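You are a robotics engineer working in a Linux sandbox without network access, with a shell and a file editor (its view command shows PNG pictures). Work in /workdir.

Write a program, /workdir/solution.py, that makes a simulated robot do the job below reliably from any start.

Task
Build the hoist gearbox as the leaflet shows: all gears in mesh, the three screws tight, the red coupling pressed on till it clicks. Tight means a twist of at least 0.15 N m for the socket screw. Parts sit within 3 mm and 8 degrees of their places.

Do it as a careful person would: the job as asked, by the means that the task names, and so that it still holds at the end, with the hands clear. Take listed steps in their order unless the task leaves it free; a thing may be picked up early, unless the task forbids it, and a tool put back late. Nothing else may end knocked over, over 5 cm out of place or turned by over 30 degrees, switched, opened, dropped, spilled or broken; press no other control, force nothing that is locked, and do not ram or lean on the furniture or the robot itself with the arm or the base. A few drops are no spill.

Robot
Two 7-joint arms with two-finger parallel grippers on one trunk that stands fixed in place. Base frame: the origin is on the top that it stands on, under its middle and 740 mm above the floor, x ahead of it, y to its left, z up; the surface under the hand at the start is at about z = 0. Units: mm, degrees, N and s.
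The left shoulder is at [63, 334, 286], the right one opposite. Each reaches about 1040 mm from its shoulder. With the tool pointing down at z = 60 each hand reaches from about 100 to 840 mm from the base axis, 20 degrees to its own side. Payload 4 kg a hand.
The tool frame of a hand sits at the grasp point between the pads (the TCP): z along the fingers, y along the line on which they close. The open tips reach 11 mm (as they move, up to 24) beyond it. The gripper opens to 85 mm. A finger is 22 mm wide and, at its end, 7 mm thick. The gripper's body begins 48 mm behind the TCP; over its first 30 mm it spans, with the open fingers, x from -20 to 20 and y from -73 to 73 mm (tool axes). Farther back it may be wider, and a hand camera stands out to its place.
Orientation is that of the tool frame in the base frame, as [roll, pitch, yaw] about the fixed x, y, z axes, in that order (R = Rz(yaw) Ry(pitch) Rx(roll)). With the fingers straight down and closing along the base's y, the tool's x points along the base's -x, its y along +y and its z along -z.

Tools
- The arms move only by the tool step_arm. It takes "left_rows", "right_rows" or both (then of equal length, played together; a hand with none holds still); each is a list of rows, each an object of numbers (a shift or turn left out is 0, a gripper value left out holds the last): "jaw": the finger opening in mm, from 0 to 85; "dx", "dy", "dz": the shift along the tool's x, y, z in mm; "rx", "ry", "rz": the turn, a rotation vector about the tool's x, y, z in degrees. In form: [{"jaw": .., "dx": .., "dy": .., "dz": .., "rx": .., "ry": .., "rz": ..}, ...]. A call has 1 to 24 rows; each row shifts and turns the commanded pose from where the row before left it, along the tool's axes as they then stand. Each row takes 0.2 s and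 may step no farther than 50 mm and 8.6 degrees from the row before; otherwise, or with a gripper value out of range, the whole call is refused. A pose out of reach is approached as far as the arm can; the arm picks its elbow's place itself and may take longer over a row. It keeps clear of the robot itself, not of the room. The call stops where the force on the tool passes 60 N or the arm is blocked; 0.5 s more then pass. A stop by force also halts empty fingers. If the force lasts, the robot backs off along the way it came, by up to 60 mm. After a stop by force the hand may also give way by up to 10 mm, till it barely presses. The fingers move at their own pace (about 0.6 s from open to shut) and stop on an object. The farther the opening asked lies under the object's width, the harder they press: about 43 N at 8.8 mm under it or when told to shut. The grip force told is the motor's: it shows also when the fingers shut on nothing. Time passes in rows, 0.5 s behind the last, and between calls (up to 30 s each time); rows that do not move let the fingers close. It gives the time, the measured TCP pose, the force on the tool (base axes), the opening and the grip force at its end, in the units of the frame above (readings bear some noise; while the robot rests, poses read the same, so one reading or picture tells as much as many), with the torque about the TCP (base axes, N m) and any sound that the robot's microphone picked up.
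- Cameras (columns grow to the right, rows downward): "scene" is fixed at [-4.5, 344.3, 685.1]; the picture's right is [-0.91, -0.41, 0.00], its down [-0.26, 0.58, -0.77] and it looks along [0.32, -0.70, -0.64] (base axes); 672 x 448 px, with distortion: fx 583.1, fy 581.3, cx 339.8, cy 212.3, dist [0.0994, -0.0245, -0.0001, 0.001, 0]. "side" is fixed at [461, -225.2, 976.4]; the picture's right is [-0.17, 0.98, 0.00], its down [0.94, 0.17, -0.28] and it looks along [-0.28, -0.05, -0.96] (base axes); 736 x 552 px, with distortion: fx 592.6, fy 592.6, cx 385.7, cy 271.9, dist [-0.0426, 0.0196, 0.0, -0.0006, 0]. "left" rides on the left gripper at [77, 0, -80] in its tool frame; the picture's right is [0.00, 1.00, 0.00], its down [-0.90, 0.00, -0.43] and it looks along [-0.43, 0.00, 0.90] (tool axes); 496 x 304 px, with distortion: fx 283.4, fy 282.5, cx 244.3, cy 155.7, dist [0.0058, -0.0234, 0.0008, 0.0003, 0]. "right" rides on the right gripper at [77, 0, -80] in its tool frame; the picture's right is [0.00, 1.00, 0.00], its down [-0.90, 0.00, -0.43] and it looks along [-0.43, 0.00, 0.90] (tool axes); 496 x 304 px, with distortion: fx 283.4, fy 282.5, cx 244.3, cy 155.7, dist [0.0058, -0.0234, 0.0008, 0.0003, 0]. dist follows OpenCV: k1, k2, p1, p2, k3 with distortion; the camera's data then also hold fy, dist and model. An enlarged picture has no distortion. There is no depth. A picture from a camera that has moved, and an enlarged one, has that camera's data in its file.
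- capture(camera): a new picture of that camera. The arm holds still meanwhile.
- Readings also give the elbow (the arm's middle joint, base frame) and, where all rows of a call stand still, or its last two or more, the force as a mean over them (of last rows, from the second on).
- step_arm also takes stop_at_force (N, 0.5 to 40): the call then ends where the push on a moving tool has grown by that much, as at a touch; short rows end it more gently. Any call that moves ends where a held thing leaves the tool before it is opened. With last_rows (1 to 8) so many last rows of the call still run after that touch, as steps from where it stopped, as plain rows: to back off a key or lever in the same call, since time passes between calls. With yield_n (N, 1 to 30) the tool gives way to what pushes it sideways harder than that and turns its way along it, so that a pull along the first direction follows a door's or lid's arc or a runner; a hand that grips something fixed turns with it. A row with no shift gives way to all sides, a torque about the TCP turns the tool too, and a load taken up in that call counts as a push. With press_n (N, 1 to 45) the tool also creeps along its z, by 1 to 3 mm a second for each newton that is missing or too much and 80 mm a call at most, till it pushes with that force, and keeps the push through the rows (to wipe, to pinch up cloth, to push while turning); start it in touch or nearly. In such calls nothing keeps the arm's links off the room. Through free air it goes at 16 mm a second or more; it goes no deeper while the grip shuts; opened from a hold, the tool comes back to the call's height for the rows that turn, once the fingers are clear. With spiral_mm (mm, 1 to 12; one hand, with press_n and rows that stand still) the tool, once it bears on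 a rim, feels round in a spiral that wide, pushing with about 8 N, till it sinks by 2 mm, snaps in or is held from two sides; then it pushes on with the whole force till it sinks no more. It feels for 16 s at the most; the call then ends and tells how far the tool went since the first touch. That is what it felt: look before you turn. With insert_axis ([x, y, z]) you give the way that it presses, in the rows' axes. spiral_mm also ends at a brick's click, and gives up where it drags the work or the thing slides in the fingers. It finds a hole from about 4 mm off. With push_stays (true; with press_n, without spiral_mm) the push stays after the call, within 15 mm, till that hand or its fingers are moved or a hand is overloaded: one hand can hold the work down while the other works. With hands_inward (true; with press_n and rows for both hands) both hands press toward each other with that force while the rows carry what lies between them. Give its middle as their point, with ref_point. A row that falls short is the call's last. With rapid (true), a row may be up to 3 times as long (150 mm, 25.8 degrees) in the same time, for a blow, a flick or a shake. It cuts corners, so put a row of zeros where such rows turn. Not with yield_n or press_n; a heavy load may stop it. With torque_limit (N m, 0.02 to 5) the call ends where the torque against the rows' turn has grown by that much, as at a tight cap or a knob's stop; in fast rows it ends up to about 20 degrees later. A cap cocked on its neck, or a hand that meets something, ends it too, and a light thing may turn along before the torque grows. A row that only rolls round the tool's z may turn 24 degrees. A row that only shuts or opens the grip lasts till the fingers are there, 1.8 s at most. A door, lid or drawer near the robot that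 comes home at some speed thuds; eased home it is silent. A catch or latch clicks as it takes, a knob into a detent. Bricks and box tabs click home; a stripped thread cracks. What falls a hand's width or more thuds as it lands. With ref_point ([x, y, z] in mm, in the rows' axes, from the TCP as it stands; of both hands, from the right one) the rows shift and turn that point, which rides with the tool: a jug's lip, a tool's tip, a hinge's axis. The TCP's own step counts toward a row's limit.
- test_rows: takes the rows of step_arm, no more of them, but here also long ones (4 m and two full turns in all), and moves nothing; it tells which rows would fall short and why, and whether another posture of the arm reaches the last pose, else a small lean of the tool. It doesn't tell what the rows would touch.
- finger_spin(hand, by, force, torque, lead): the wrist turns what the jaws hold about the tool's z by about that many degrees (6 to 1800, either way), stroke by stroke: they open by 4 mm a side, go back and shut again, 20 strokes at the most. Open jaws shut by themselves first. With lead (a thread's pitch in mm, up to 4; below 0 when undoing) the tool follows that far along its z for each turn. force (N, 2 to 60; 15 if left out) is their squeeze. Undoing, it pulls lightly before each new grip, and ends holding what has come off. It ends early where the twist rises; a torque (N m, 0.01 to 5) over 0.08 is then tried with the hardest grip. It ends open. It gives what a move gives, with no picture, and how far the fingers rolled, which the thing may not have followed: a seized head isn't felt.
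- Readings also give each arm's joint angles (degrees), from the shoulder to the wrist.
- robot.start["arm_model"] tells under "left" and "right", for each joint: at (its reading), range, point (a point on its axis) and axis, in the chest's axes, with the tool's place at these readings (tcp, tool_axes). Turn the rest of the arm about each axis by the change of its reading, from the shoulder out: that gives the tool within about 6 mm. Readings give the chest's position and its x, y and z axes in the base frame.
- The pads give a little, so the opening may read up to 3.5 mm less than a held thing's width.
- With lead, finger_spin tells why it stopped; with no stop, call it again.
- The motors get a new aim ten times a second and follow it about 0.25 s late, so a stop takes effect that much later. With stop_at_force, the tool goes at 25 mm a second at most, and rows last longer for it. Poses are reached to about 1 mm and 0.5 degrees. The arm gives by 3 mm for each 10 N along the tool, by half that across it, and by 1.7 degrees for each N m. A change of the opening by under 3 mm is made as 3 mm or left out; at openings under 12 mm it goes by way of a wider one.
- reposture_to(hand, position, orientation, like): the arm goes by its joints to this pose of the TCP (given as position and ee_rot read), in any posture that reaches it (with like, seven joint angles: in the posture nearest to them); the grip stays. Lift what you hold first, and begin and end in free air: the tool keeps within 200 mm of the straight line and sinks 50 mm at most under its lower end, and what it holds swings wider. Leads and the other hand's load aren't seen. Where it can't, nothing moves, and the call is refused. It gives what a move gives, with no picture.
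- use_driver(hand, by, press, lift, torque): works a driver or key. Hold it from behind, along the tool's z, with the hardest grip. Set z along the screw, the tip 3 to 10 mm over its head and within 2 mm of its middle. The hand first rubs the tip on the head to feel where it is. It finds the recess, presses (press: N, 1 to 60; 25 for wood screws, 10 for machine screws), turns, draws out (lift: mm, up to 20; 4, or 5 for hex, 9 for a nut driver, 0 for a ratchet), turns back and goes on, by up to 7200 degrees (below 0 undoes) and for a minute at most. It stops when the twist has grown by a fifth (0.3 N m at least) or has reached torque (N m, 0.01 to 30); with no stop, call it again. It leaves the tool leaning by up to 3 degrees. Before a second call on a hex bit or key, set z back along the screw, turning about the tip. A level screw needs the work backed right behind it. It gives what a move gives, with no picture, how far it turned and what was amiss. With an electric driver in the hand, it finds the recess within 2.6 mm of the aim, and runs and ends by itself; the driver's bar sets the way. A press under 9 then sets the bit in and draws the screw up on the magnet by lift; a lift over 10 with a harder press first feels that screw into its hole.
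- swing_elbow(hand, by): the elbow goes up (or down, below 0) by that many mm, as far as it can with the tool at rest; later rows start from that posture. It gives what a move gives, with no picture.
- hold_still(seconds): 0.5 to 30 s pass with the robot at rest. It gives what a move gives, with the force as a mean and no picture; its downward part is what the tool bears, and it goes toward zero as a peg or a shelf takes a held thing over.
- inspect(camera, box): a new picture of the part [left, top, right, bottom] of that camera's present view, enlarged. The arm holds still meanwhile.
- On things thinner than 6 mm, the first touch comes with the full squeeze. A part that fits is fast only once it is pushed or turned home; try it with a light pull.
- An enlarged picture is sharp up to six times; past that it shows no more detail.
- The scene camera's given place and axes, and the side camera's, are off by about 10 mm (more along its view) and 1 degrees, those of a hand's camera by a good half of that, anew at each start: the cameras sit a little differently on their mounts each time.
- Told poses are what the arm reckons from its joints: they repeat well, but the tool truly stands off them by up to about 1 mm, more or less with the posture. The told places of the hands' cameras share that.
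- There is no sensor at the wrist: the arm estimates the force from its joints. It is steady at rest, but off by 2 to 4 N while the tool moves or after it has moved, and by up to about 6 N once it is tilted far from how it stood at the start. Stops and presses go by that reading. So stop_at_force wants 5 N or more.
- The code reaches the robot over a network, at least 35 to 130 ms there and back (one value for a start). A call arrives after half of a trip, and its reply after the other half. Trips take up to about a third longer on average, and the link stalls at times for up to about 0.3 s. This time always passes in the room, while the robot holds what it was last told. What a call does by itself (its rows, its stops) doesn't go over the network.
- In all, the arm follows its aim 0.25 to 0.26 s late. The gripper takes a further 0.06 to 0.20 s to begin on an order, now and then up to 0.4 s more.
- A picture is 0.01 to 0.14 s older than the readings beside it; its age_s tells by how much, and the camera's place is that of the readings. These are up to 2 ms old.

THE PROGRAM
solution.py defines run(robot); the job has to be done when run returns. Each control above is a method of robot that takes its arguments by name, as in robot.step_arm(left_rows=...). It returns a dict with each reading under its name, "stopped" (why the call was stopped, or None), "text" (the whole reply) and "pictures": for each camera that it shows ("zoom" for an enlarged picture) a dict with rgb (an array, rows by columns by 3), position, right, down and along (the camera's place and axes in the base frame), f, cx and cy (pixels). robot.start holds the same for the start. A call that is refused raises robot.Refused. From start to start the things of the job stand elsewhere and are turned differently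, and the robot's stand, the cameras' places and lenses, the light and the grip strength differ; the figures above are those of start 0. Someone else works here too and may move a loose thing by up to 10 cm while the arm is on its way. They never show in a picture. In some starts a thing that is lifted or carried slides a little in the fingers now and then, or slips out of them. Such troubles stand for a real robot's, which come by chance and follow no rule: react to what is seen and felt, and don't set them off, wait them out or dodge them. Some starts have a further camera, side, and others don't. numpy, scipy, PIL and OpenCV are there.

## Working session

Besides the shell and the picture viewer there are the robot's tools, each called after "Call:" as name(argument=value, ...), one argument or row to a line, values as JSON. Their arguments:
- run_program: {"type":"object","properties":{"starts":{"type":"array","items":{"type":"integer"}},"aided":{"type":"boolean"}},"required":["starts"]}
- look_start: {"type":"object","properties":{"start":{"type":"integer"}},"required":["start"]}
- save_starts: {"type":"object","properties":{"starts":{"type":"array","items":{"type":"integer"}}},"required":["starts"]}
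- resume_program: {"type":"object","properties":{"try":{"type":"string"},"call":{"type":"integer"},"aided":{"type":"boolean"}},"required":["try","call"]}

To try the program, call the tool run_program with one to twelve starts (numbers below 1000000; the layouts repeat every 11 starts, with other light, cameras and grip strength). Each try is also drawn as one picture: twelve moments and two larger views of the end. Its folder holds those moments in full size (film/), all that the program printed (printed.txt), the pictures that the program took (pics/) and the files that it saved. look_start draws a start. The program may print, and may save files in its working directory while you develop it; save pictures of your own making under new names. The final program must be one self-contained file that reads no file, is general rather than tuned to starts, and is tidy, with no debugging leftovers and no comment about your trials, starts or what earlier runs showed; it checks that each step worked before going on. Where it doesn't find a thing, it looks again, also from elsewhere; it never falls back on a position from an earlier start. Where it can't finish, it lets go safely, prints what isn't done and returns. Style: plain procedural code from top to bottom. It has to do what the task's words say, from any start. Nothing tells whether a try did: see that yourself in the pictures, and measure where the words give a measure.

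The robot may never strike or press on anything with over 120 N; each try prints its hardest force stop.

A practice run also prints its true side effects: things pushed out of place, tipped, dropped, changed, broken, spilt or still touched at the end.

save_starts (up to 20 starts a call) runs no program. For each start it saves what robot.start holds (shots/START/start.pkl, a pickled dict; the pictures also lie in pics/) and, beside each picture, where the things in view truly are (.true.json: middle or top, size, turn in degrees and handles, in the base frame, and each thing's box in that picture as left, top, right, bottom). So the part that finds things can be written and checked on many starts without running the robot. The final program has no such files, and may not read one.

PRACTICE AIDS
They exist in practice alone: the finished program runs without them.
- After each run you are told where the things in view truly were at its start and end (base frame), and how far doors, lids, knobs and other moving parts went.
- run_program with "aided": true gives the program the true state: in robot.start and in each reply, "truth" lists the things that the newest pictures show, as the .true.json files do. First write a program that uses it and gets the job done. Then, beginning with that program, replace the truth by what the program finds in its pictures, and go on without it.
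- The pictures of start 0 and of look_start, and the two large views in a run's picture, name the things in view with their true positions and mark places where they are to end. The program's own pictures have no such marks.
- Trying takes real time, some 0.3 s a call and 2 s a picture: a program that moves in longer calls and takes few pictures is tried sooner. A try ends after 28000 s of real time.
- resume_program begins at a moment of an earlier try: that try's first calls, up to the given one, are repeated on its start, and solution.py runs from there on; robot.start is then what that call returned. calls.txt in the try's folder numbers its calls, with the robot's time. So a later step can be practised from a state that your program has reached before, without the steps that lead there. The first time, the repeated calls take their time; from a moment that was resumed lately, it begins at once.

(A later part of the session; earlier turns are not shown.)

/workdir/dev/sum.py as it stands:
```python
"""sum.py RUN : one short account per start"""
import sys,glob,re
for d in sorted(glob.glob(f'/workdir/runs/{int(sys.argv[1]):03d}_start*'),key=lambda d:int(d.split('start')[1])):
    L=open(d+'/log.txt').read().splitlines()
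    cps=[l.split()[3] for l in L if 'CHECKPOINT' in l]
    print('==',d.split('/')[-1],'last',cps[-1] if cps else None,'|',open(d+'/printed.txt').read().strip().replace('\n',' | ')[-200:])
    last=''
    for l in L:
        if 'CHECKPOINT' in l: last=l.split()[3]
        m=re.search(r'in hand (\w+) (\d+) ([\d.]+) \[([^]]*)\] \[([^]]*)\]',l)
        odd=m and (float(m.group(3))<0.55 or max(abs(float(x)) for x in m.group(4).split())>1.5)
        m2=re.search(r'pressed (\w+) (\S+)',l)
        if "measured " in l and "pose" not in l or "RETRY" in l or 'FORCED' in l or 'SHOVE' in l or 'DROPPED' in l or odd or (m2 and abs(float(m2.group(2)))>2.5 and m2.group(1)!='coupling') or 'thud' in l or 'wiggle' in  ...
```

Call:
run_program(
  starts=[49,50,51,52,53,54,55,56,57,58,59,23],
)

```text
start 49: the program ran to its end; ended at 1407 s after 711 calls; force stops 0; side effects: none; picture: runs/040_start49/film.png
truly, at the start (base frame, mm): bronze bush middle [217.0, -247.0, 8.0], turned -73.0 degrees; bronze bush middle [254.0, -261.0, 8.0], turned -115.0 degrees; bronze bush middle [192.0, -202.0, 8.0], turned -95.0 degrees; bronze bush middle [198.0, -395.0, 8.0], turned -95.0 degrees; planet gear middle [59.0, -104.0, 8.0], turned -76.0 degrees; planet gear middle [101.0, -235.0, 8.0], turned -91.0 degrees; planet gear middle [210.0, -333.0, 8.0], turned -65.0 degrees; sun gear shaft middle [91.0, -422.0, 38.0], turned -119.0 degrees; ring gear middle [403.0, -467.0, 9.0], turned -89.0 degrees; gearbox cover middle [384.0, -280.0, 27.0], turned -30.0 degrees; socket screw middle [395.0, -35.0, 22.0], turned -90.0 degrees; socket screw middle [395.0, -75.0, 22.0], turned -90.0 degrees; socket screw middle [395.0, -115.0, 22.0], turned -90.0 degrees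; drive coupling middle [237.0, -497.0, 15.0], turned -65.0 degrees; hex key middle [455.0, -75.0, 13.0], turned -90.0 degrees; thrust washer middle [420.0, 145.0, 12.0], turned -90.0 degrees
truly, at the end (base frame, mm): bronze bush middle [238.0, -60.0, 24.0], turned -23.0 degrees; bronze bush middle [255.0, -90.0, 24.0], turned -96.0 degrees; bronze bush middle [289.0, -90.0, 24.0], turned -86.0 degrees; bronze bush middle [238.0, -119.0, 24.0], turned -7.0 degrees; planet gear middle [289.0, -90.0, 24.0], turned -111.0 degrees; planet gear middle [238.0, -119.0, 24.0], turned -110.0 degrees; planet gear middle [238.0, -60.0, 24.0], turned -15.0 degrees; sun gear shaft middle [255.0, -90.0, 54.0], turned -12.0 degrees; ring gear middle [256.0, -90.0, 25.0], turned -14.0 degrees; gearbox cover middle [243.0, -90.0, 43.0], turned -90.0 degrees; socket screw middle [297.0, -18.0, 28.0], turned -104.0 degrees; socket screw middle [172.0, -90.0, 28.0], turned 29.0 degrees; socket screw middle [297.0, -162.0, 28.0], turned 126.0 degrees; drive coupling middle [255.0, -90.0, 91.0], turned -1.0 degrees; leaflet middle [584.0, -215.0, 133.0], turned -90.0 degrees; hex key middle [455.0, -75.0, 13.0], turned -90.0 degrees
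The gearbox is built.
1525 119

start 50: the program ran to its end; ended at 1147 s after 585 calls; force stops 0; side effects: none; picture: runs/040_start50/film.png
truly, at the start (base frame, mm): bronze bush middle [220.0, -187.0, 8.0], turned -61.0 degrees; bronze bush middle [212.0, -313.0, 8.0], turned -87.0 degrees; bronze bush middle [217.0, -274.0, 8.0], turned -80.0 degrees; bronze bush middle [157.0, -269.0, 8.0], turned -55.0 degrees; planet gear middle [76.0, -102.0, 8.0], turned -121.0 degrees; planet gear middle [117.0, -191.0, 8.0], turned -41.0 degrees; planet gear middle [182.0, -363.0, 8.0], turned -98.0 degrees; sun gear shaft middle [193.0, -501.0, 38.0], turned -89.0 degrees; ring gear middle [361.0, -486.0, 9.0], turned -90.0 degrees; gearbox cover middle [384.0, -280.0, 27.0], turned -30.0 degrees; socket screw middle [395.0, -35.0, 22.0], turned -90.0 degrees; socket screw middle [395.0, -75.0, 22.0], turned -90.0 degrees; socket screw middle [395.0, -115.0, 22.0], turned -90.0 degrees; drive coupling middle [155.0, -424.0, 15.0], turned -107.0 degrees; leaflet middle [584.0, -215.0, 133.0], turned -90.0 degrees; hex key middle [455.0, -75.0, 13.0], turned -90.0 degrees
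truly, at the end (base frame, mm): bronze bush middle [255.0, -90.0, 24.0], turned -133.0 degrees; bronze bush middle [238.0, -61.0, 24.0], turned -17.0 degrees; bronze bush middle [289.0, -90.0, 24.0], turned -58.0 degrees; bronze bush middle [238.0, -119.0, 24.0], turned -34.0 degrees; planet gear middle [289.0, -90.0, 24.0], turned -160.0 degrees; planet gear middle [239.0, -60.0, 24.0], turned -64.0 degrees; planet gear middle [238.0, -119.0, 24.0], turned -39.0 degrees; sun gear shaft middle [255.0, -90.0, 54.0], turned 19.0 degrees; ring gear middle [255.0, -90.0, 25.0], turned -6.0 degrees; gearbox cover middle [244.0, -90.0, 43.0], turned -90.0 degrees; socket screw middle [297.0, -18.0, 28.0], turned -111.0 degrees; socket screw middle [172.0, -90.0, 28.0], turned 24.0 degrees; socket screw middle [297.0, -162.0, 28.0], turned 158.0 degrees; drive coupling middle [255.0, -90.0, 91.0], turned 1.0 degrees; leaflet middle [584.0, -215.0, 133.0], turned -90.0 degrees; hex key middle [455.0, -75.0, 13.0], turned -90.0 degrees
The gearbox is built.
1174 42

start 51: the program ran to its end; ended at 1477 s after 735 calls; force stops 0; side effects: none; picture: runs/040_start51/film.png
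truly, at the start (base frame, mm): bronze bush middle [175.0, -223.0, 8.0], turned -116.0 degrees; bronze bush middle [251.0, -205.0, 8.0], turned -97.0 degrees; bronze bush middle [247.0, -307.0, 8.0], turned -115.0 degrees; bronze bush middle [280.0, -409.0, 8.0], turned -111.0 degrees; planet gear middle [111.0, -146.0, 8.0], turned -67.0 degrees; planet gear middle [187.0, -302.0, 8.0], turned -44.0 degrees; planet gear middle [171.0, -409.0, 8.0], turned -54.0 degrees; sun gear shaft middle [81.0, -452.0, 38.0], turned -71.0 degrees; ring gear middle [402.0, -449.0, 9.0], turned -88.0 degrees; gearbox cover middle [384.0, -280.0, 27.0], turned -30.0 degrees; socket screw middle [395.0, -35.0, 22.0], turned -90.0 degrees; socket screw middle [395.0, -75.0, 22.0], turned -90.0 degrees; socket screw middle [395.0, -115.0, 22.0], turned -90.0 degrees; drive coupling middle [238.0, -455.0, 15.0], turned -119.0 degrees; leaflet middle [584.0, -215.0, 133.0], turned -90.0 degrees; hex key middle [455.0, -75.0, 13.0], turned -90.0 degrees
truly, at the end (base frame, mm): bronze bush middle [238.0, -120.0, 24.0], turned -98.0 degrees; bronze bush middle [255.0, -90.0, 24.0], turned -98.0 degrees; bronze bush middle [238.0, -61.0, 24.0], turned -44.0 degrees; bronze bush middle [289.0, -90.0, 24.0], turned -50.0 degrees; planet gear middle [289.0, -89.0, 24.0], turned -87.0 degrees; planet gear middle [238.0, -119.0, 24.0], turned -15.0 degrees; planet gear middle [238.0, -60.0, 24.0], turned 57.0 degrees; sun gear shaft middle [255.0, -90.0, 54.0], turned 78.0 degrees; ring gear middle [256.0, -89.0, 25.0], turned -14.0 degrees; gearbox cover middle [244.0, -90.0, 43.0], turned -90.0 degrees; socket screw middle [297.0, -18.0, 28.0], turned -85.0 degrees; socket screw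 middle [172.0, -90.0, 28.0], turned 27.0 degrees; socket screw middle [296.0, -162.0, 28.0], turned 145.0 degrees; drive coupling middle [255.0, -90.0, 90.0], turned 0.0 degrees; leaflet middle [584.0, -215.0, 133.0], turned -90.0 degrees; hex key middle [455.0, -75.0, 13.0], turned -90.0 degrees
The gearbox is built.
1475 109

start 52: the program ran to its end; ended at 1130 s after 560 calls; force stops 0; side effects: none; picture: runs/040_start52/film.png
truly, at the start (base frame, mm): bronze bush middle [347.0, -148.0, 8.0], turned -74.0 degrees; bronze bush middle [261.0, -264.0, 8.0], turned -118.0 degrees; bronze bush middle [166.0, -335.0, 8.0], turned -62.0 degrees; bronze bush middle [230.0, -303.0, 8.0], turned -108.0 degrees; planet gear middle [106.0, -127.0, 8.0], turned -97.0 degrees; planet gear middle [70.0, -235.0, 8.0], turned -65.0 degrees; planet gear middle [165.0, -266.0, 8.0], turned -57.0 degrees; sun gear shaft middle [201.0, -507.0, 38.0], turned -101.0 degrees; ring gear middle [360.0, -459.0, 9.0], turned -89.0 degrees; gearbox cover middle [384.0, -280.0, 27.0], turned -30.0 degrees; socket screw middle [395.0, -35.0, 22.0], turned -90.0 degrees; socket screw middle [395.0, -75.0, 22.0], turned -90.0 degrees; socket screw middle [395.0, -115.0, 22.0], turned -90.0 degrees; drive coupling middle [208.0, -438.0, 15.0], turned -87.0 degrees; hex key middle [455.0, -75.0, 13.0], turned -90.0 degrees; thrust washer middle [420.0, 145.0, 12.0], turned -90.0 degrees
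truly, at the end (base frame, mm): bronze bush middle [255.0, -90.0, 24.0], turned -63.0 degrees; bronze bush middle [289.0, -90.0, 24.0], turned -48.0 degrees; bronze bush middle [238.0, -119.0, 24.0], turned 27.0 degrees; bronze bush middle [238.0, -61.0, 24.0], turned 10.0 degrees; planet gear middle [289.0, -90.0, 24.0], turned -133.0 degrees; planet gear middle [238.0, -119.0, 24.0], turned -109.0 degrees; planet gear middle [238.0, -60.0, 24.0], turned -14.0 degrees; sun gear shaft middle [255.0, -90.0, 54.0], turned -13.0 degrees; ring gear middle [255.0, -89.0, 25.0], turned -14.0 degrees; gearbox cover middle [244.0, -90.0, 43.0], turned -90.0 degrees; socket screw middle [297.0, -18.0, 28.0], turned -105.0 degrees; socket screw middle [172.0, -90.0, 28.0], turned 29.0 degrees; socket screw middle [296.0, -162.0, 28.0], turned 159.0 degrees; drive coupling middle [255.0, -90.0, 91.0], turned 0.0 degrees; leaflet middle [588.0, -230.0, 133.0], turned -90.0 degrees; hex key middle [455.0, -75.0, 13.0], turned -90.0 degrees
The gearbox is built.
1188 43

start 53: the program ran to its end; ended at 1390 s after 699 calls; force stops 0; side effects: none; picture: runs/040_start53/film.png
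truly, at the start (base frame, mm): bronze bush middle [260.0, -233.0, 8.0], turned -93.0 degrees; bronze bush middle [207.0, -280.0, 8.0], turned -85.0 degrees; bronze bush middle [259.0, -332.0, 8.0], turned -60.0 degrees; bronze bush middle [259.0, -412.0, 8.0], turned -93.0 degrees; planet gear middle [129.0, -220.0, 8.0], turned -85.0 degrees; planet gear middle [201.0, -204.0, 8.0], turned -84.0 degrees; planet gear middle [178.0, -330.0, 8.0], turned -76.0 degrees; sun gear shaft middle [92.0, -451.0, 38.0], turned -113.0 degrees; ring gear middle [363.0, -491.0, 9.0], turned -90.0 degrees; gearbox cover middle [384.0, -280.0, 27.0], turned -30.0 degrees; socket screw middle [395.0, -35.0, 22.0], turned -90.0 degrees; socket screw middle [395.0, -75.0, 22.0], turned -90.0 degrees; socket screw middle [395.0, -115.0, 22.0], turned -90.0 degrees; drive coupling middle [204.0, -419.0, 15.0], turned -58.0 degrees; leaflet middle [584.0, -215.0, 133.0], turned -90.0 degrees; hex key middle [455.0, -75.0, 13.0], turned -90.0 degrees
truly, at the end (base frame, mm): bronze bush middle [255.0, -90.0, 24.0], turned -83.0 degrees; bronze bush middle [238.0, -119.0, 24.0], turned -53.0 degrees; bronze bush middle [238.0, -61.0, 24.0], turned 17.0 degrees; bronze bush middle [288.0, -90.0, 24.0], turned -32.0 degrees; planet gear middle [239.0, -61.0, 24.0], turned -65.0 degrees; planet gear middle [289.0, -90.0, 24.0], turned -89.0 degrees; planet gear middle [238.0, -119.0, 24.0], turned -41.0 degrees; sun gear shaft middle [255.0, -89.0, 54.0], turned 22.0 degrees; ring gear middle [256.0, -90.0, 25.0], turned -6.0 degrees; gearbox cover middle [243.0, -90.0, 43.0], turned -90.0 degrees; socket screw middle [296.0, -18.0, 28.0], turned -112.0 degrees; socket screw middle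 [172.0, -90.0, 28.0], turned -12.0 degrees; socket screw middle [297.0, -162.0, 28.0], turned 137.0 degrees; drive coupling middle [255.0, -89.0, 91.0], turned 0.0 degrees; leaflet middle [584.0, -215.0, 133.0], turned -90.0 degrees; hex key middle [455.0, -75.0, 13.0], turned -90.0 degrees
The gearbox is built.
1412 92

start 54: the program ran to its end; ended at 1408 s after 696 calls; force stops 0; side effects: none; picture: runs/040_start54/film.png
truly, at the start (base frame, mm): bronze bush middle [262.0, -236.0, 8.0], turned -71.0 degrees; bronze bush middle [235.0, -284.0, 8.0], turned -80.0 degrees; bronze bush middle [260.0, -327.0, 8.0], turned -88.0 degrees; bronze bush middle [220.0, -380.0, 8.0], turned -100.0 degrees; planet gear middle [208.0, -218.0, 8.0], turned -73.0 degrees; planet gear middle [131.0, -242.0, 8.0], turned -57.0 degrees; planet gear middle [174.0, -323.0, 8.0], turned -59.0 degrees; sun gear shaft middle [109.0, -415.0, 38.0], turned -123.0 degrees; ring gear middle [360.0, -448.0, 9.0], turned -91.0 degrees; gearbox cover middle [384.0, -280.0, 27.0], turned -30.0 degrees; socket screw middle [395.0, -35.0, 22.0], turned -90.0 degrees; socket screw middle [395.0, -75.0, 22.0], turned -90.0 degrees; socket screw middle [395.0, -115.0, 22.0], turned -90.0 degrees; drive coupling middle [245.0, -471.0, 15.0], turned -54.0 degrees; leaflet middle [584.0, -195.0, 133.0], turned -90.0 degrees; hex key middle [455.0, -75.0, 13.0], turned -90.0 degrees
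truly, at the end (base frame, mm): bronze bush middle [255.0, -90.0, 24.0], turned -66.0 degrees; bronze bush middle [238.0, -61.0, 24.0], turned 30.0 degrees; bronze bush middle [289.0, -90.0, 24.0], turned 5.0 degrees; bronze bush middle [238.0, -119.0, 24.0], turned 11.0 degrees; planet gear middle [289.0, -90.0, 24.0], turned -62.0 degrees; planet gear middle [238.0, -61.0, 24.0], turned -39.0 degrees; planet gear middle [239.0, -119.0, 24.0], turned -16.0 degrees; sun gear shaft middle [255.0, -90.0, 54.0], turned -11.0 degrees; ring gear middle [256.0, -89.0, 25.0], turned -5.0 degrees; gearbox cover middle [244.0, -90.0, 43.0], turned -90.0 degrees; socket screw middle [296.0, -18.0, 28.0], turned -87.0 degrees; socket screw middle [172.0, -90.0, 28.0], turned 25.0 degrees; socket screw middle [296.0, -162.0, 28.0], turned 162.0 degrees; drive coupling middle [255.0, -90.0, 91.0], turned -1.0 degrees; leaflet middle [584.0, -195.0, 133.0], turned -90.0 degrees; hex key middle [455.0, -75.0, 13.0], turned -90.0 degrees
The gearbox is built.
1387 86

start 55: the program ran to its end; ended at 1344 s after 637 calls; force stops 0; side effects: none; picture: runs/040_start55/film.png
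truly, at the start (base frame, mm): bronze bush middle [171.0, -205.0, 8.0], turned -59.0 degrees; bronze bush middle [225.0, -207.0, 8.0], turned -126.0 degrees; bronze bush middle [214.0, -304.0, 8.0], turned -116.0 degrees; bronze bush middle [222.0, -260.0, 8.0], turned -102.0 degrees; planet gear middle [136.0, -145.0, 8.0], turned -75.0 degrees; planet gear middle [135.0, -263.0, 8.0], turned -94.0 degrees; planet gear middle [179.0, -367.0, 8.0], turned -65.0 degrees; sun gear shaft middle [210.0, -486.0, 38.0], turned -81.0 degrees; ring gear middle [371.0, -463.0, 9.0], turned -82.0 degrees; gearbox cover middle [384.0, -280.0, 27.0], turned -30.0 degrees; socket screw middle [395.0, -35.0, 22.0], turned -90.0 degrees; socket screw middle [395.0, -75.0, 22.0], turned -90.0 degrees; socket screw middle [395.0, -115.0, 22.0], turned -90.0 degrees; drive coupling middle [266.0, -501.0, 15.0], turned -87.0 degrees; leaflet middle [584.0, -215.0, 133.0], turned -90.0 degrees; hex key middle [455.0, -75.0, 13.0], turned -90.0 degrees
truly, at the end (base frame, mm): bronze bush middle [238.0, -60.0, 24.0], turned 2.0 degrees; bronze bush middle [255.0, -90.0, 24.0], turned -87.0 degrees; bronze bush middle [238.0, -119.0, 24.0], turned -106.0 degrees; bronze bush middle [289.0, -90.0, 24.0], turned -41.0 degrees; planet gear middle [289.0, -90.0, 24.0], turned -88.0 degrees; planet gear middle [238.0, -119.0, 24.0], turned -65.0 degrees; planet gear middle [239.0, -60.0, 24.0], turned 8.0 degrees; sun gear shaft middle [255.0, -90.0, 54.0], turned 19.0 degrees; ring gear middle [255.0, -89.0, 25.0], turned -6.0 degrees; gearbox cover middle [244.0, -90.0, 43.0], turned -90.0 degrees; socket screw middle [297.0, -18.0, 28.0], turned -85.0 degrees; socket screw middle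 [172.0, -90.0, 28.0], turned 18.0 degrees; socket screw middle [297.0, -162.0, 28.0], turned -178.0 degrees; drive coupling middle [255.0, -90.0, 90.0], turned 0.0 degrees; leaflet middle [584.0, -215.0, 133.0], turned -90.0 degrees; hex key middle [455.0, -75.0, 13.0], turned -90.0 degrees
The gearbox is built.
1446 42

start 56: the program ran to its end; ended at 1109 s after 556 calls; force stops 0; side effects: none; picture: runs/040_start56/film.png
truly, at the start (base frame, mm): bronze bush middle [334.0, -156.0, 8.0], turned -100.0 degrees; bronze bush middle [215.0, -190.0, 8.0], turned -82.0 degrees; bronze bush middle [132.0, -347.0, 8.0], turned -104.0 degrees; bronze bush middle [252.0, -342.0, 8.0], turned -84.0 degrees; planet gear middle [159.0, -160.0, 8.0], turned -67.0 degrees; planet gear middle [216.0, -269.0, 8.0], turned -93.0 degrees; planet gear middle [112.0, -250.0, 8.0], turned -92.0 degrees; sun gear shaft middle [188.0, -477.0, 38.0], turned -126.0 degrees; ring gear middle [383.0, -460.0, 9.0], turned -93.0 degrees; gearbox cover middle [384.0, -280.0, 27.0], turned -30.0 degrees; socket screw middle [395.0, -35.0, 22.0], turned -90.0 degrees; socket screw middle [395.0, -75.0, 22.0], turned -90.0 degrees; socket screw middle [395.0, -115.0, 22.0], turned -90.0 degrees; drive coupling middle [267.0, -500.0, 15.0], turned -84.0 degrees; hex key middle [455.0, -75.0, 13.0], turned -90.0 degrees; thrust washer middle [420.0, 145.0, 12.0], turned -90.0 degrees
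truly, at the end (base frame, mm): bronze bush middle [255.0, -90.0, 24.0], turned -108.0 degrees; bronze bush middle [289.0, -90.0, 24.0], turned -122.0 degrees; bronze bush middle [238.0, -60.0, 24.0], turned -5.0 degrees; planet gear middle [289.0, -90.0, 24.0], turned -87.0 degrees; planet gear middle [238.0, -60.0, 24.0], turned -63.0 degrees; planet gear middle [238.0, -119.0, 24.0], turned -111.0 degrees; ring gear middle [255.0, -90.0, 25.0], turned -14.0 degrees; gearbox cover middle [243.0, -90.0, 43.0], turned -90.0 degrees; socket screw middle [296.0, -18.0, 28.0], turned -89.0 degrees; socket screw middle [172.0, -90.0, 28.0], turned 3.0 degrees; socket screw middle [296.0, -162.0, 28.0], turned -154.0 degrees; drive coupling middle [255.0, -90.0, 91.0], turned 1.0 degrees; leaflet middle [584.0, -215.0, 133.0], turned -90.0 degrees; hex key middle [455.0, -75.0, 13.0], turned -90.0 degrees; brake disc middle [390.0, 530.0, 10.0], turned -70.0 degrees; wheel hub middle [400.0, 345.0, 34.0], turned -90.0 degrees
The gearbox is built.
1172 38

start 57: the program ran to its end; ended at 1131 s after 569 calls; force stops 0; side effects: none; picture: runs/040_start57/film.png
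truly, at the start (base frame, mm): bronze bush middle [252.0, -228.0, 8.0], turned -101.0 degrees; bronze bush middle [144.0, -215.0, 8.0], turned -67.0 degrees; bronze bush middle [233.0, -333.0, 8.0], turned -88.0 degrees; bronze bush middle [231.0, -376.0, 8.0], turned -120.0 degrees; planet gear middle [77.0, -105.0, 8.0], turned -89.0 degrees; planet gear middle [199.0, -222.0, 8.0], turned -66.0 degrees; planet gear middle [181.0, -320.0, 8.0], turned -72.0 degrees; sun gear shaft middle [125.0, -476.0, 38.0], turned -109.0 degrees; ring gear middle [377.0, -463.0, 9.0], turned -103.0 degrees; gearbox cover middle [384.0, -280.0, 27.0], turned -30.0 degrees; socket screw middle [395.0, -35.0, 22.0], turned -90.0 degrees; socket screw middle [395.0, -75.0, 22.0], turned -90.0 degrees; socket screw middle [395.0, -115.0, 22.0], turned -90.0 degrees; drive coupling middle [232.0, -488.0, 15.0], turned -81.0 degrees; leaflet middle [586.0, -206.0, 133.0], turned -89.0 degrees; soldering iron lead middle [831.0, -59.0, 174.0]
truly, at the end (base frame, mm): bronze bush middle [255.0, -90.0, 24.0], turned -52.0 degrees; bronze bush middle [238.0, -119.0, 24.0], turned -18.0 degrees; bronze bush middle [238.0, -61.0, 24.0], turned -19.0 degrees; bronze bush middle [289.0, -90.0, 24.0], turned -69.0 degrees; planet gear middle [289.0, -90.0, 24.0], turned -133.0 degrees; planet gear middle [238.0, -61.0, 24.0], turned -37.0 degrees; planet gear middle [238.0, -119.0, 24.0], turned -37.0 degrees; sun gear shaft middle [256.0, -90.0, 54.0], turned 16.0 degrees; ring gear middle [255.0, -90.0, 25.0], turned -22.0 degrees; gearbox cover middle [244.0, -90.0, 43.0], turned -90.0 degrees; socket screw middle [297.0, -18.0, 28.0], turned -95.0 degrees; socket screw middle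 [172.0, -90.0, 28.0], turned 27.0 degrees; socket screw middle [296.0, -162.0, 28.0], turned 159.0 degrees; drive coupling middle [256.0, -90.0, 91.0], turned 0.0 degrees; leaflet middle [586.0, -206.0, 133.0], turned -89.0 degrees; hex key middle [455.0, -75.0, 13.0], turned -90.0 degrees
The gearbox is built.
1174 42

start 58: the program ran to its end; ended at 1459 s after 804 calls; force stops 0; side effects: none; picture: runs/040_start58/film.png
truly, at the start (base frame, mm): bronze bush middle [174.0, -243.0, 8.0], turned -89.0 degrees; bronze bush middle [212.0, -237.0, 8.0], turned -118.0 degrees; bronze bush middle [209.0, -318.0, 8.0], turned -92.0 degrees; bronze bush middle [258.0, -355.0, 8.0], turned -75.0 degrees; planet gear middle [106.0, -130.0, 8.0], turned -117.0 degrees; planet gear middle [125.0, -206.0, 8.0], turned -84.0 degrees; planet gear middle [144.0, -302.0, 8.0], turned -91.0 degrees; sun gear shaft middle [69.0, -458.0, 38.0], turned -94.0 degrees; ring gear middle [401.0, -485.0, 9.0], turned -94.0 degrees; gearbox cover middle [384.0, -280.0, 27.0], turned -30.0 degrees; socket screw middle [395.0, -35.0, 22.0], turned -90.0 degrees; socket screw middle [395.0, -75.0, 22.0], turned -90.0 degrees; socket screw middle [395.0, -115.0, 22.0], turned -90.0 degrees; drive coupling middle [275.0, -441.0, 15.0], turned -73.0 degrees; hex key middle [455.0, -75.0, 13.0], turned -90.0 degrees; leaflet middle [584.0, -215.0, 133.0], turned -90.0 degrees
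truly, at the end (base frame, mm): bronze bush middle [238.0, -119.0, 24.0], turned -79.0 degrees; bronze bush middle [289.0, -90.0, 24.0], turned -107.0 degrees; bronze bush middle [238.0, -61.0, 24.0], turned -14.0 degrees; bronze bush middle [255.0, -90.0, 24.0], turned -28.0 degrees; planet gear middle [289.0, -91.0, 24.0], turned -160.0 degrees; planet gear middle [238.0, -60.0, 24.0], turned -88.0 degrees; planet gear middle [238.0, -119.0, 24.0], turned -64.0 degrees; sun gear shaft middle [255.0, -90.0, 54.0], turned 48.0 degrees; ring gear middle [256.0, -90.0, 25.0], turned -14.0 degrees; gearbox cover middle [262.0, -99.0, 43.0], turned 35.0 degrees; socket screw middle [394.0, -34.0, 22.0], turned -99.0 degrees; socket screw middle [395.0, -75.0, 22.0], turned -90.0 degrees; socket screw middle [395.0, -115.0, 22.0], turned -90.0 degrees; drive coupling middle [275.0, -441.0, 15.0], turned -73.0 degrees; leaflet middle [584.0, -215.0, 133.0], turned -90.0 degrees; hex key middle [455.0, -75.0, 13.0], turned -90.0 degrees
Stopped: it does not go in. Not fitted: screw, coupling
1838 230

start 59: the program ran to its end; ended at 1162 s after 597 calls; force stops 0; side effects: none; picture: runs/040_start59/film.png
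truly, at the start (base frame, mm): bronze bush middle [182.0, -167.0, 8.0], turned -115.0 degrees; bronze bush middle [158.0, -299.0, 8.0], turned -71.0 degrees; bronze bush middle [252.0, -332.0, 8.0], turned -69.0 degrees; bronze bush middle [259.0, -395.0, 8.0], turned -102.0 degrees; planet gear middle [83.0, -121.0, 8.0], turned -54.0 degrees; planet gear middle [212.0, -243.0, 8.0], turned -83.0 degrees; planet gear middle [204.0, -389.0, 8.0], turned -62.0 degrees; sun gear shaft middle [207.0, -499.0, 38.0], turned -78.0 degrees; ring gear middle [386.0, -459.0, 9.0], turned -94.0 degrees; gearbox cover middle [384.0, -280.0, 27.0], turned -30.0 degrees; socket screw middle [395.0, -35.0, 22.0], turned -90.0 degrees; socket screw middle [395.0, -75.0, 22.0], turned -90.0 degrees; socket screw middle [395.0, -115.0, 22.0], turned -90.0 degrees; drive coupling middle [150.0, -469.0, 15.0], turned -119.0 degrees; hex key middle [455.0, -75.0, 13.0], turned -90.0 degrees; leaflet middle [584.0, -215.0, 133.0], turned -90.0 degrees
truly, at the end (base frame, mm): bronze bush middle [289.0, -90.0, 24.0], turned -47.0 degrees; bronze bush middle [238.0, -119.0, 24.0], turned -41.0 degrees; bronze bush middle [238.0, -61.0, 24.0], turned 9.0 degrees; bronze bush middle [255.0, -90.0, 24.0], turned -36.0 degrees; planet gear middle [289.0, -90.0, 24.0], turned -87.0 degrees; planet gear middle [238.0, -60.0, 24.0], turned -39.0 degrees; planet gear middle [238.0, -119.0, 24.0], turned 9.0 degrees; sun gear shaft middle [255.0, -90.0, 54.0], turned 18.0 degrees; ring gear middle [256.0, -89.0, 25.0], turned -14.0 degrees; gearbox cover middle [244.0, -90.0, 43.0], turned -90.0 degrees; socket screw middle [296.0, -18.0, 28.0], turned -90.0 degrees; socket screw middle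 [172.0, -90.0, 28.0], turned 25.0 degrees; socket screw middle [297.0, -162.0, 28.0], turned 158.0 degrees; drive coupling middle [255.0, -90.0, 91.0], turned 0.0 degrees; leaflet middle [584.0, -215.0, 133.0], turned -90.0 degrees; hex key middle [455.0, -75.0, 13.0], turned -90.0 degrees
The gearbox is built.
1208 42

start 23: the program ran to its end; ended at 1126 s after 562 calls; force stops 0; side effects: none; picture: runs/040_start23/film.png
truly, at the start (base frame, mm): bronze bush middle [334.0, -156.0, 8.0], turned -100.0 degrees; bronze bush middle [215.0, -190.0, 8.0], turned -82.0 degrees; bronze bush middle [132.0, -347.0, 8.0], turned -104.0 degrees; bronze bush middle [252.0, -342.0, 8.0], turned -84.0 degrees; planet gear middle [159.0, -160.0, 8.0], turned -67.0 degrees; planet gear middle [216.0, -269.0, 8.0], turned -93.0 degrees; planet gear middle [112.0, -250.0, 8.0], turned -92.0 degrees; sun gear shaft middle [188.0, -477.0, 38.0], turned -126.0 degrees; ring gear middle [383.0, -460.0, 9.0], turned -93.0 degrees; gearbox cover middle [384.0, -280.0, 27.0], turned -30.0 degrees; socket screw middle [395.0, -35.0, 22.0], turned -90.0 degrees; socket screw middle [395.0, -75.0, 22.0], turned -90.0 degrees; socket screw middle [395.0, -115.0, 22.0], turned -90.0 degrees; drive coupling middle [267.0, -500.0, 15.0], turned -84.0 degrees; hex key middle [455.0, -75.0, 13.0], turned -90.0 degrees; thrust washer middle [420.0, 145.0, 12.0], turned -90.0 degrees
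truly, at the end (base frame, mm): bronze bush middle [255.0, -90.0, 24.0], turned -110.0 degrees; bronze bush middle [289.0, -90.0, 24.0], turned -113.0 degrees; bronze bush middle [238.0, -119.0, 24.0], turned -45.0 degrees; bronze bush middle [238.0, -60.0, 24.0], turned 7.0 degrees; planet gear middle [289.0, -90.0, 24.0], turned -86.0 degrees; planet gear middle [238.0, -60.0, 24.0], turned -39.0 degrees; planet gear middle [238.0, -119.0, 24.0], turned -158.0 degrees; sun gear shaft middle [255.0, -90.0, 54.0], turned -43.0 degrees; ring gear middle [256.0, -90.0, 25.0], turned -14.0 degrees; gearbox cover middle [244.0, -90.0, 43.0], turned -90.0 degrees; socket screw middle [297.0, -18.0, 28.0], turned -85.0 degrees; socket screw middle [172.0, -90.0, 28.0], turned 30.0 degrees; socket screw middle [297.0, -162.0, 28.0], turned 177.0 degrees; drive coupling middle [256.0, -90.0, 91.0], turned 0.0 degrees; leaflet middle [584.0, -215.0, 133.0], turned -90.0 degrees; hex key middle [455.0, -75.0, 13.0], turned -90.0 degrees
The gearbox is built.
1145 59
```

```bash
cd /workdir && python3 dev/sum.py 40 | head -100; wc -l src/*.py
```

```text
== 040_start23 last coupling1 | The gearbox is built. | 1145 59
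     planet2 [270 t397] RETRY it is no longer where it was
     planet2 [301 t443] measured planet 87 1.06 [ 184.63 -246.93   -0.2 ] 1.85 0.00
== 040_start49 last coupling1 | The gearbox is built. | 1525 119
     bush3 [155 t233] RETRY it is no longer where it was
     bush3 [197 t296] measured bush 78 0.93 [ 248.31 -368.     -0.03] -1.74 0.00
     planet1 [303 t458] RETRY it slipped out of the fingers
     planet1 [303 t458] DROPPED planet [ 320.1 -400.5   45.7]
     drop457.6 [335 t501] measured planet 113 1.06 [ 323.36 -403.48   -0.08] -9.43 0.00
     drop457.6 [356 t537] pressed planet 10.34
     screw3 [670 t1308] RETRY it slipped out of the fingers
     screw3 [670 t1308] DROPPED coupling [ 279.  -439.    54.4]
     drop1308.1 [679 t1350] measured coupling 152 0.79 [ 276.91 -442.2    -0.01] -21.52 0.00
== 040_start50 last coupling1 | The gearbox is built. | 1174 42
== 040_start51 last coupling1 | The gearbox is built. | 1475 109
     bush4 [196 t314] in hand ring 57 0.27 [-0.26  2.78  0.04] [-0.02  0.04 -2.73]
     bush4 [196 t314] RETRY it has slid in the fingers
     bush4 [245 t394] measured ring 79 1.04 [ 401.79 -449.59   -0.46] 1.77 0.00
     planet2 [342 t566] in hand planet 94 0.23 [-2.58  2.53  1.32] [-1.08 -0.03 -1.89]
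     planet2 [355 t586] in hand planet 96 0.52 [2.72 1.2  0.17] [-0.    0.15 -0.1 ]
     planet2 [355 t586] RETRY it has slid in the fingers
     planet2 [390 t646] measured planet 114 1.06 [ 320.3  -403.05   -0.1 ] 4.06 0.00
     planet3 [421 t704] RETRY the hand did not get to its place (stopped in row 3 (right hand): the force on the tool changed by as much as was asked; th
     planet3 [459 t796] measured sun 134 0.90 [  77.38 -449.99   -0.19] -8.02 0.00
== 040_start52 last coupling1 | The gearbox is built. | 1188 43
     ring1 [229 t342] pressed planet 10.94
== 040_start53 last coupling1 | The gearbox is built. | 1412 92
     bush3 [163 t262] RETRY it slipped out of the fingers
     bush3 [163 t262] DROPPED bush [ 212.  -277.8   90.4]
     drop262.1 [206 t332] measured bush~0 75 0.71 [ 230.94 -271.14    0.  ] -0.16 0.00
     planet1 [312 t516] RETRY it slipped out of the fingers
     planet1 [312 t516] DROPPED planet [ 187.9 -267.4   92.8]
     drop516.4 [341 t566] measured planet 107 1.06 [ 167.94 -261.81   -0.14] -10.96 0.00
== 040_start54 last coupling1 | The gearbox is built. | 1387 86
     bush4 [192 t293] RETRY it slipped out of the fingers
     bush4 [192 t293] DROPPED ring [ 356.9 -421.    96.7]
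     drop292.7 [229 t351] measured ring 73 1.05 [ 349.86 -437.9    -0.49] -1.14 0.00
     drop292.7 [237 t369] in hand ring 75 0.38 [-0.51  0.49  0.09] [-0.01 -0.03 -1.5 ]
     drop292.7 [237 t369] RETRY it has slid in the fingers
     drop292.7 [287 t451] measured ring 97 1.06 [ 350.46 -437.52   -0.63] -0.47 0.00
     planet3 [434 t699] in hand sun 118 0.40 [3.86 0.86 0.  ] [0.01 0.01 3.55]
     planet3 [434 t699] RETRY it has slid in the fingers
     planet3 [474 t780] measured sun 133 0.90 [ 321.62 -393.78   -0.03] -6.00 0.00
== 040_start55 last coupling1 | The gearbox is built. | 1446 42
     planet1 [279 t443] pressed planet 10.34
== 040_start56 last coupling1 | The gearbox is built. | 1172 38
== 040_start57 last coupling1 | The gearbox is built. | 1174 42
     ring1 [236 t361] pressed planet 6.34
== 040_start58 last cover1 | Stopped: it does not go in. Not fitted: screw, coupling | 1838 230
     sun1 [353 t551] in hand cover 79 0.38 [ 1.89 -2.41 -0.04] [ 0.22 -0.25 -5.76]
     sun1 [353 t551] RETRY it has slid in the fingers
     sun1 [389 t629] measured cover 94 0.87 [ 389.52 -270.29    0.36] 18.41 0.00
     cover1 [421 t692] wiggle 1.00 [295.81 -18.09  32.12] [0.5, -0.7, 6.0]
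     cover1 [423 t697] wiggle 1.50 [296.45 -17.89  32.11] [-0.3, 0.8, 4.8]
     cover1 [425 t702] wiggle 2.00 [297.14 -17.96  32.  ] [1.5, 0.2, 6.4]
     cover1 [427 t707] wiggle 3.00 [296.93 -16.45  32.7 ] [1.2, 0.3, 5.4]
     cover1 [428 t708] RETRY it does not go in
     cover1 [451 t750] measured screw 107 0.84 [393.69 -34.7   10.01] 5.01 0.00
     cover1 [465 t777] wiggle 1.00 [295.85 -17.7   31.9 ] [3.2, -0.5, 5.3]
     cover1 [467 t782] wiggle 1.50 [296.85 -18.7   31.8 ] [2.4, -0.8, 5.6]
     cover1 [469 t787] wiggle 2.00 [295.99 -17.31  31.8 ] [3.1, -1.3, 6.3]
     cover1 [471 t792] wiggle 3.00 [297.84 -16.43  31.74] [1.3, -0.2, 5.0]
     cover1 [472 t793] RETRY it does not go in
     cover1 [494 t834] measured screw 117 0.88 [394.73 -34.54  10.01] 0.14 0.00
     cover1 [511 t870] wiggle 1.00 [295.91 -18.32  31.86] [1.8, -0.4, 5.3]
     cover1 [513 t876] wiggle 1.50 [296.28 -17.77  32.42] [0.2, -0.2, 5.1]
     cover1 [515 t880] wiggle 2.00 [296.14 -18.23  32.43] [0.5, -0.9, 5.6]
     cover1 [517 t885] wiggle 3.00 [296.59 -16.7   32.59] [2.3, -0.3, 4.9]
     cover1 [518 t887] RETRY it does not go in
     cover1 [539 t931] measured screw 127 0.86 [394.38 -36.12  10.06] -0.61 0.00
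     cover1 [553 t958] wiggle 1.00 [296.   -17.87  32.17] [0.9, -0.6, 7.1]
     cover1 [555 t963] wiggle 1.50 [296.69 -18.08  32.27] [-0.5, 0.6, 6.5]
     cover1 [557 t968] wiggle 2.00 [295.99 -17.78  32.17] [0.4, -2.3, 7.7]
     cover1 [559 t973] wiggle 3.00 [296.66 -16.59  32.15] [2.4, 0.5, 5.3]
     cover1 [560 t974] RETRY it does not go in
     cover1 [580 t1013] measured screw 137 0.87 [394.53 -36.07  10.02] 0.57 0.00
     cover1 [596 t1048] wiggle 1.00 [296.43 -17.92  31.89] [0.5, -1.7, 6.7]
     cover1 [598 t1054] wiggle 1.50 [296.21 -18.18  31.87] [0.1, -2.4, 8.2]
     cover1 [600 t1059] wiggle 2.00 [297.06 -17.88  31.88] [1.9, -1.8, 6.0]
     cover1 [602 t1064] wiggle 3.00 [296.91 -16.66  31.76] [-0.2, 1.0, 4.8]
     cover1 [603 t1065] RETRY it does not go in
     cover1 [623 t1103] measured screw 147 0.88 [393.92 -33.88  10.03] -4.68 0.00
     cover1 [642 t1144] wiggle 1.00 [296.11 -17.79  32.17] [0.1, 1.3, 5.7]
     cover1 [644 t1149] wiggle 1.50 [296.69 -18.31  32.22] [-0.7, -1.1, 6.1]
     cover1 [646 t1154] wiggle 2.00 [296.08 -18.12  32.41] [0.1, -1.5, 7.0]
     cover1 [648 t1159] wiggle 3.00 [297.07 -16.68  32.19] [1.9, -0.5, 5.0]
     cover1 [649 t1160] RETRY it does not go in
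     cover1 [673 t1207] measured screw 157 0.83 [394.56 -35.58  10.68] 1.52 2.46
     cover1 [691 t1239] wiggle 1.00 [296.36 -18.01  32.67] [1.3, -0.4, 5.4]
     cover1 [693 t1244] wiggle 1.50 [296.59 -18.17  32.58] [1.2, -1.7, 6.6]
     cover1 [695 t1249] wiggle 2.00 [296.6  -18.05  32.56] [0.8, -1.3, 4.8]
     cover1 [697 t1254] wiggle 3.00 [297.09 -16.26  32.62] [3.4, 0.7, 5.5]
     cover1 [698 t1255] RETRY it does not go in
     cover1 [721 t1302] measured screw 167 0.85 [394.75 -34.37  10.01] -0.66 0.00
     cover1 [738 t1332] wiggle 1.00 [296.43 -18.17  32.04] [0.0, -1.7, 5.7]
     cover1 [740 t1337] wiggle 1.50 [296.67 -18.15  31.91] [-0.2, -2.0, 6.4]
     cover1 [742 t1342] wiggle 2.00 [296.77 -17.26  32.1 ] [-1.5, -1.1, 4.7]
     cover1 [744 t1347] wiggle 3.00 [296.55 -16.81  31.92] [2.2, -1.2, 5.5]
     cover1 [745 t1348] RETRY it does not go in
     cover1 [768 t1392] measured screw 177 0.80 [393.74 -34.54  10.06] 2.25 0.00
  216 src/a_shapes.py
  254 src/b_motion.py
  261 src/c_vision.py
  345 src/d_survey.py
  317 src/e_handle.py
  225 src/f_steps.py
 1618 total
```

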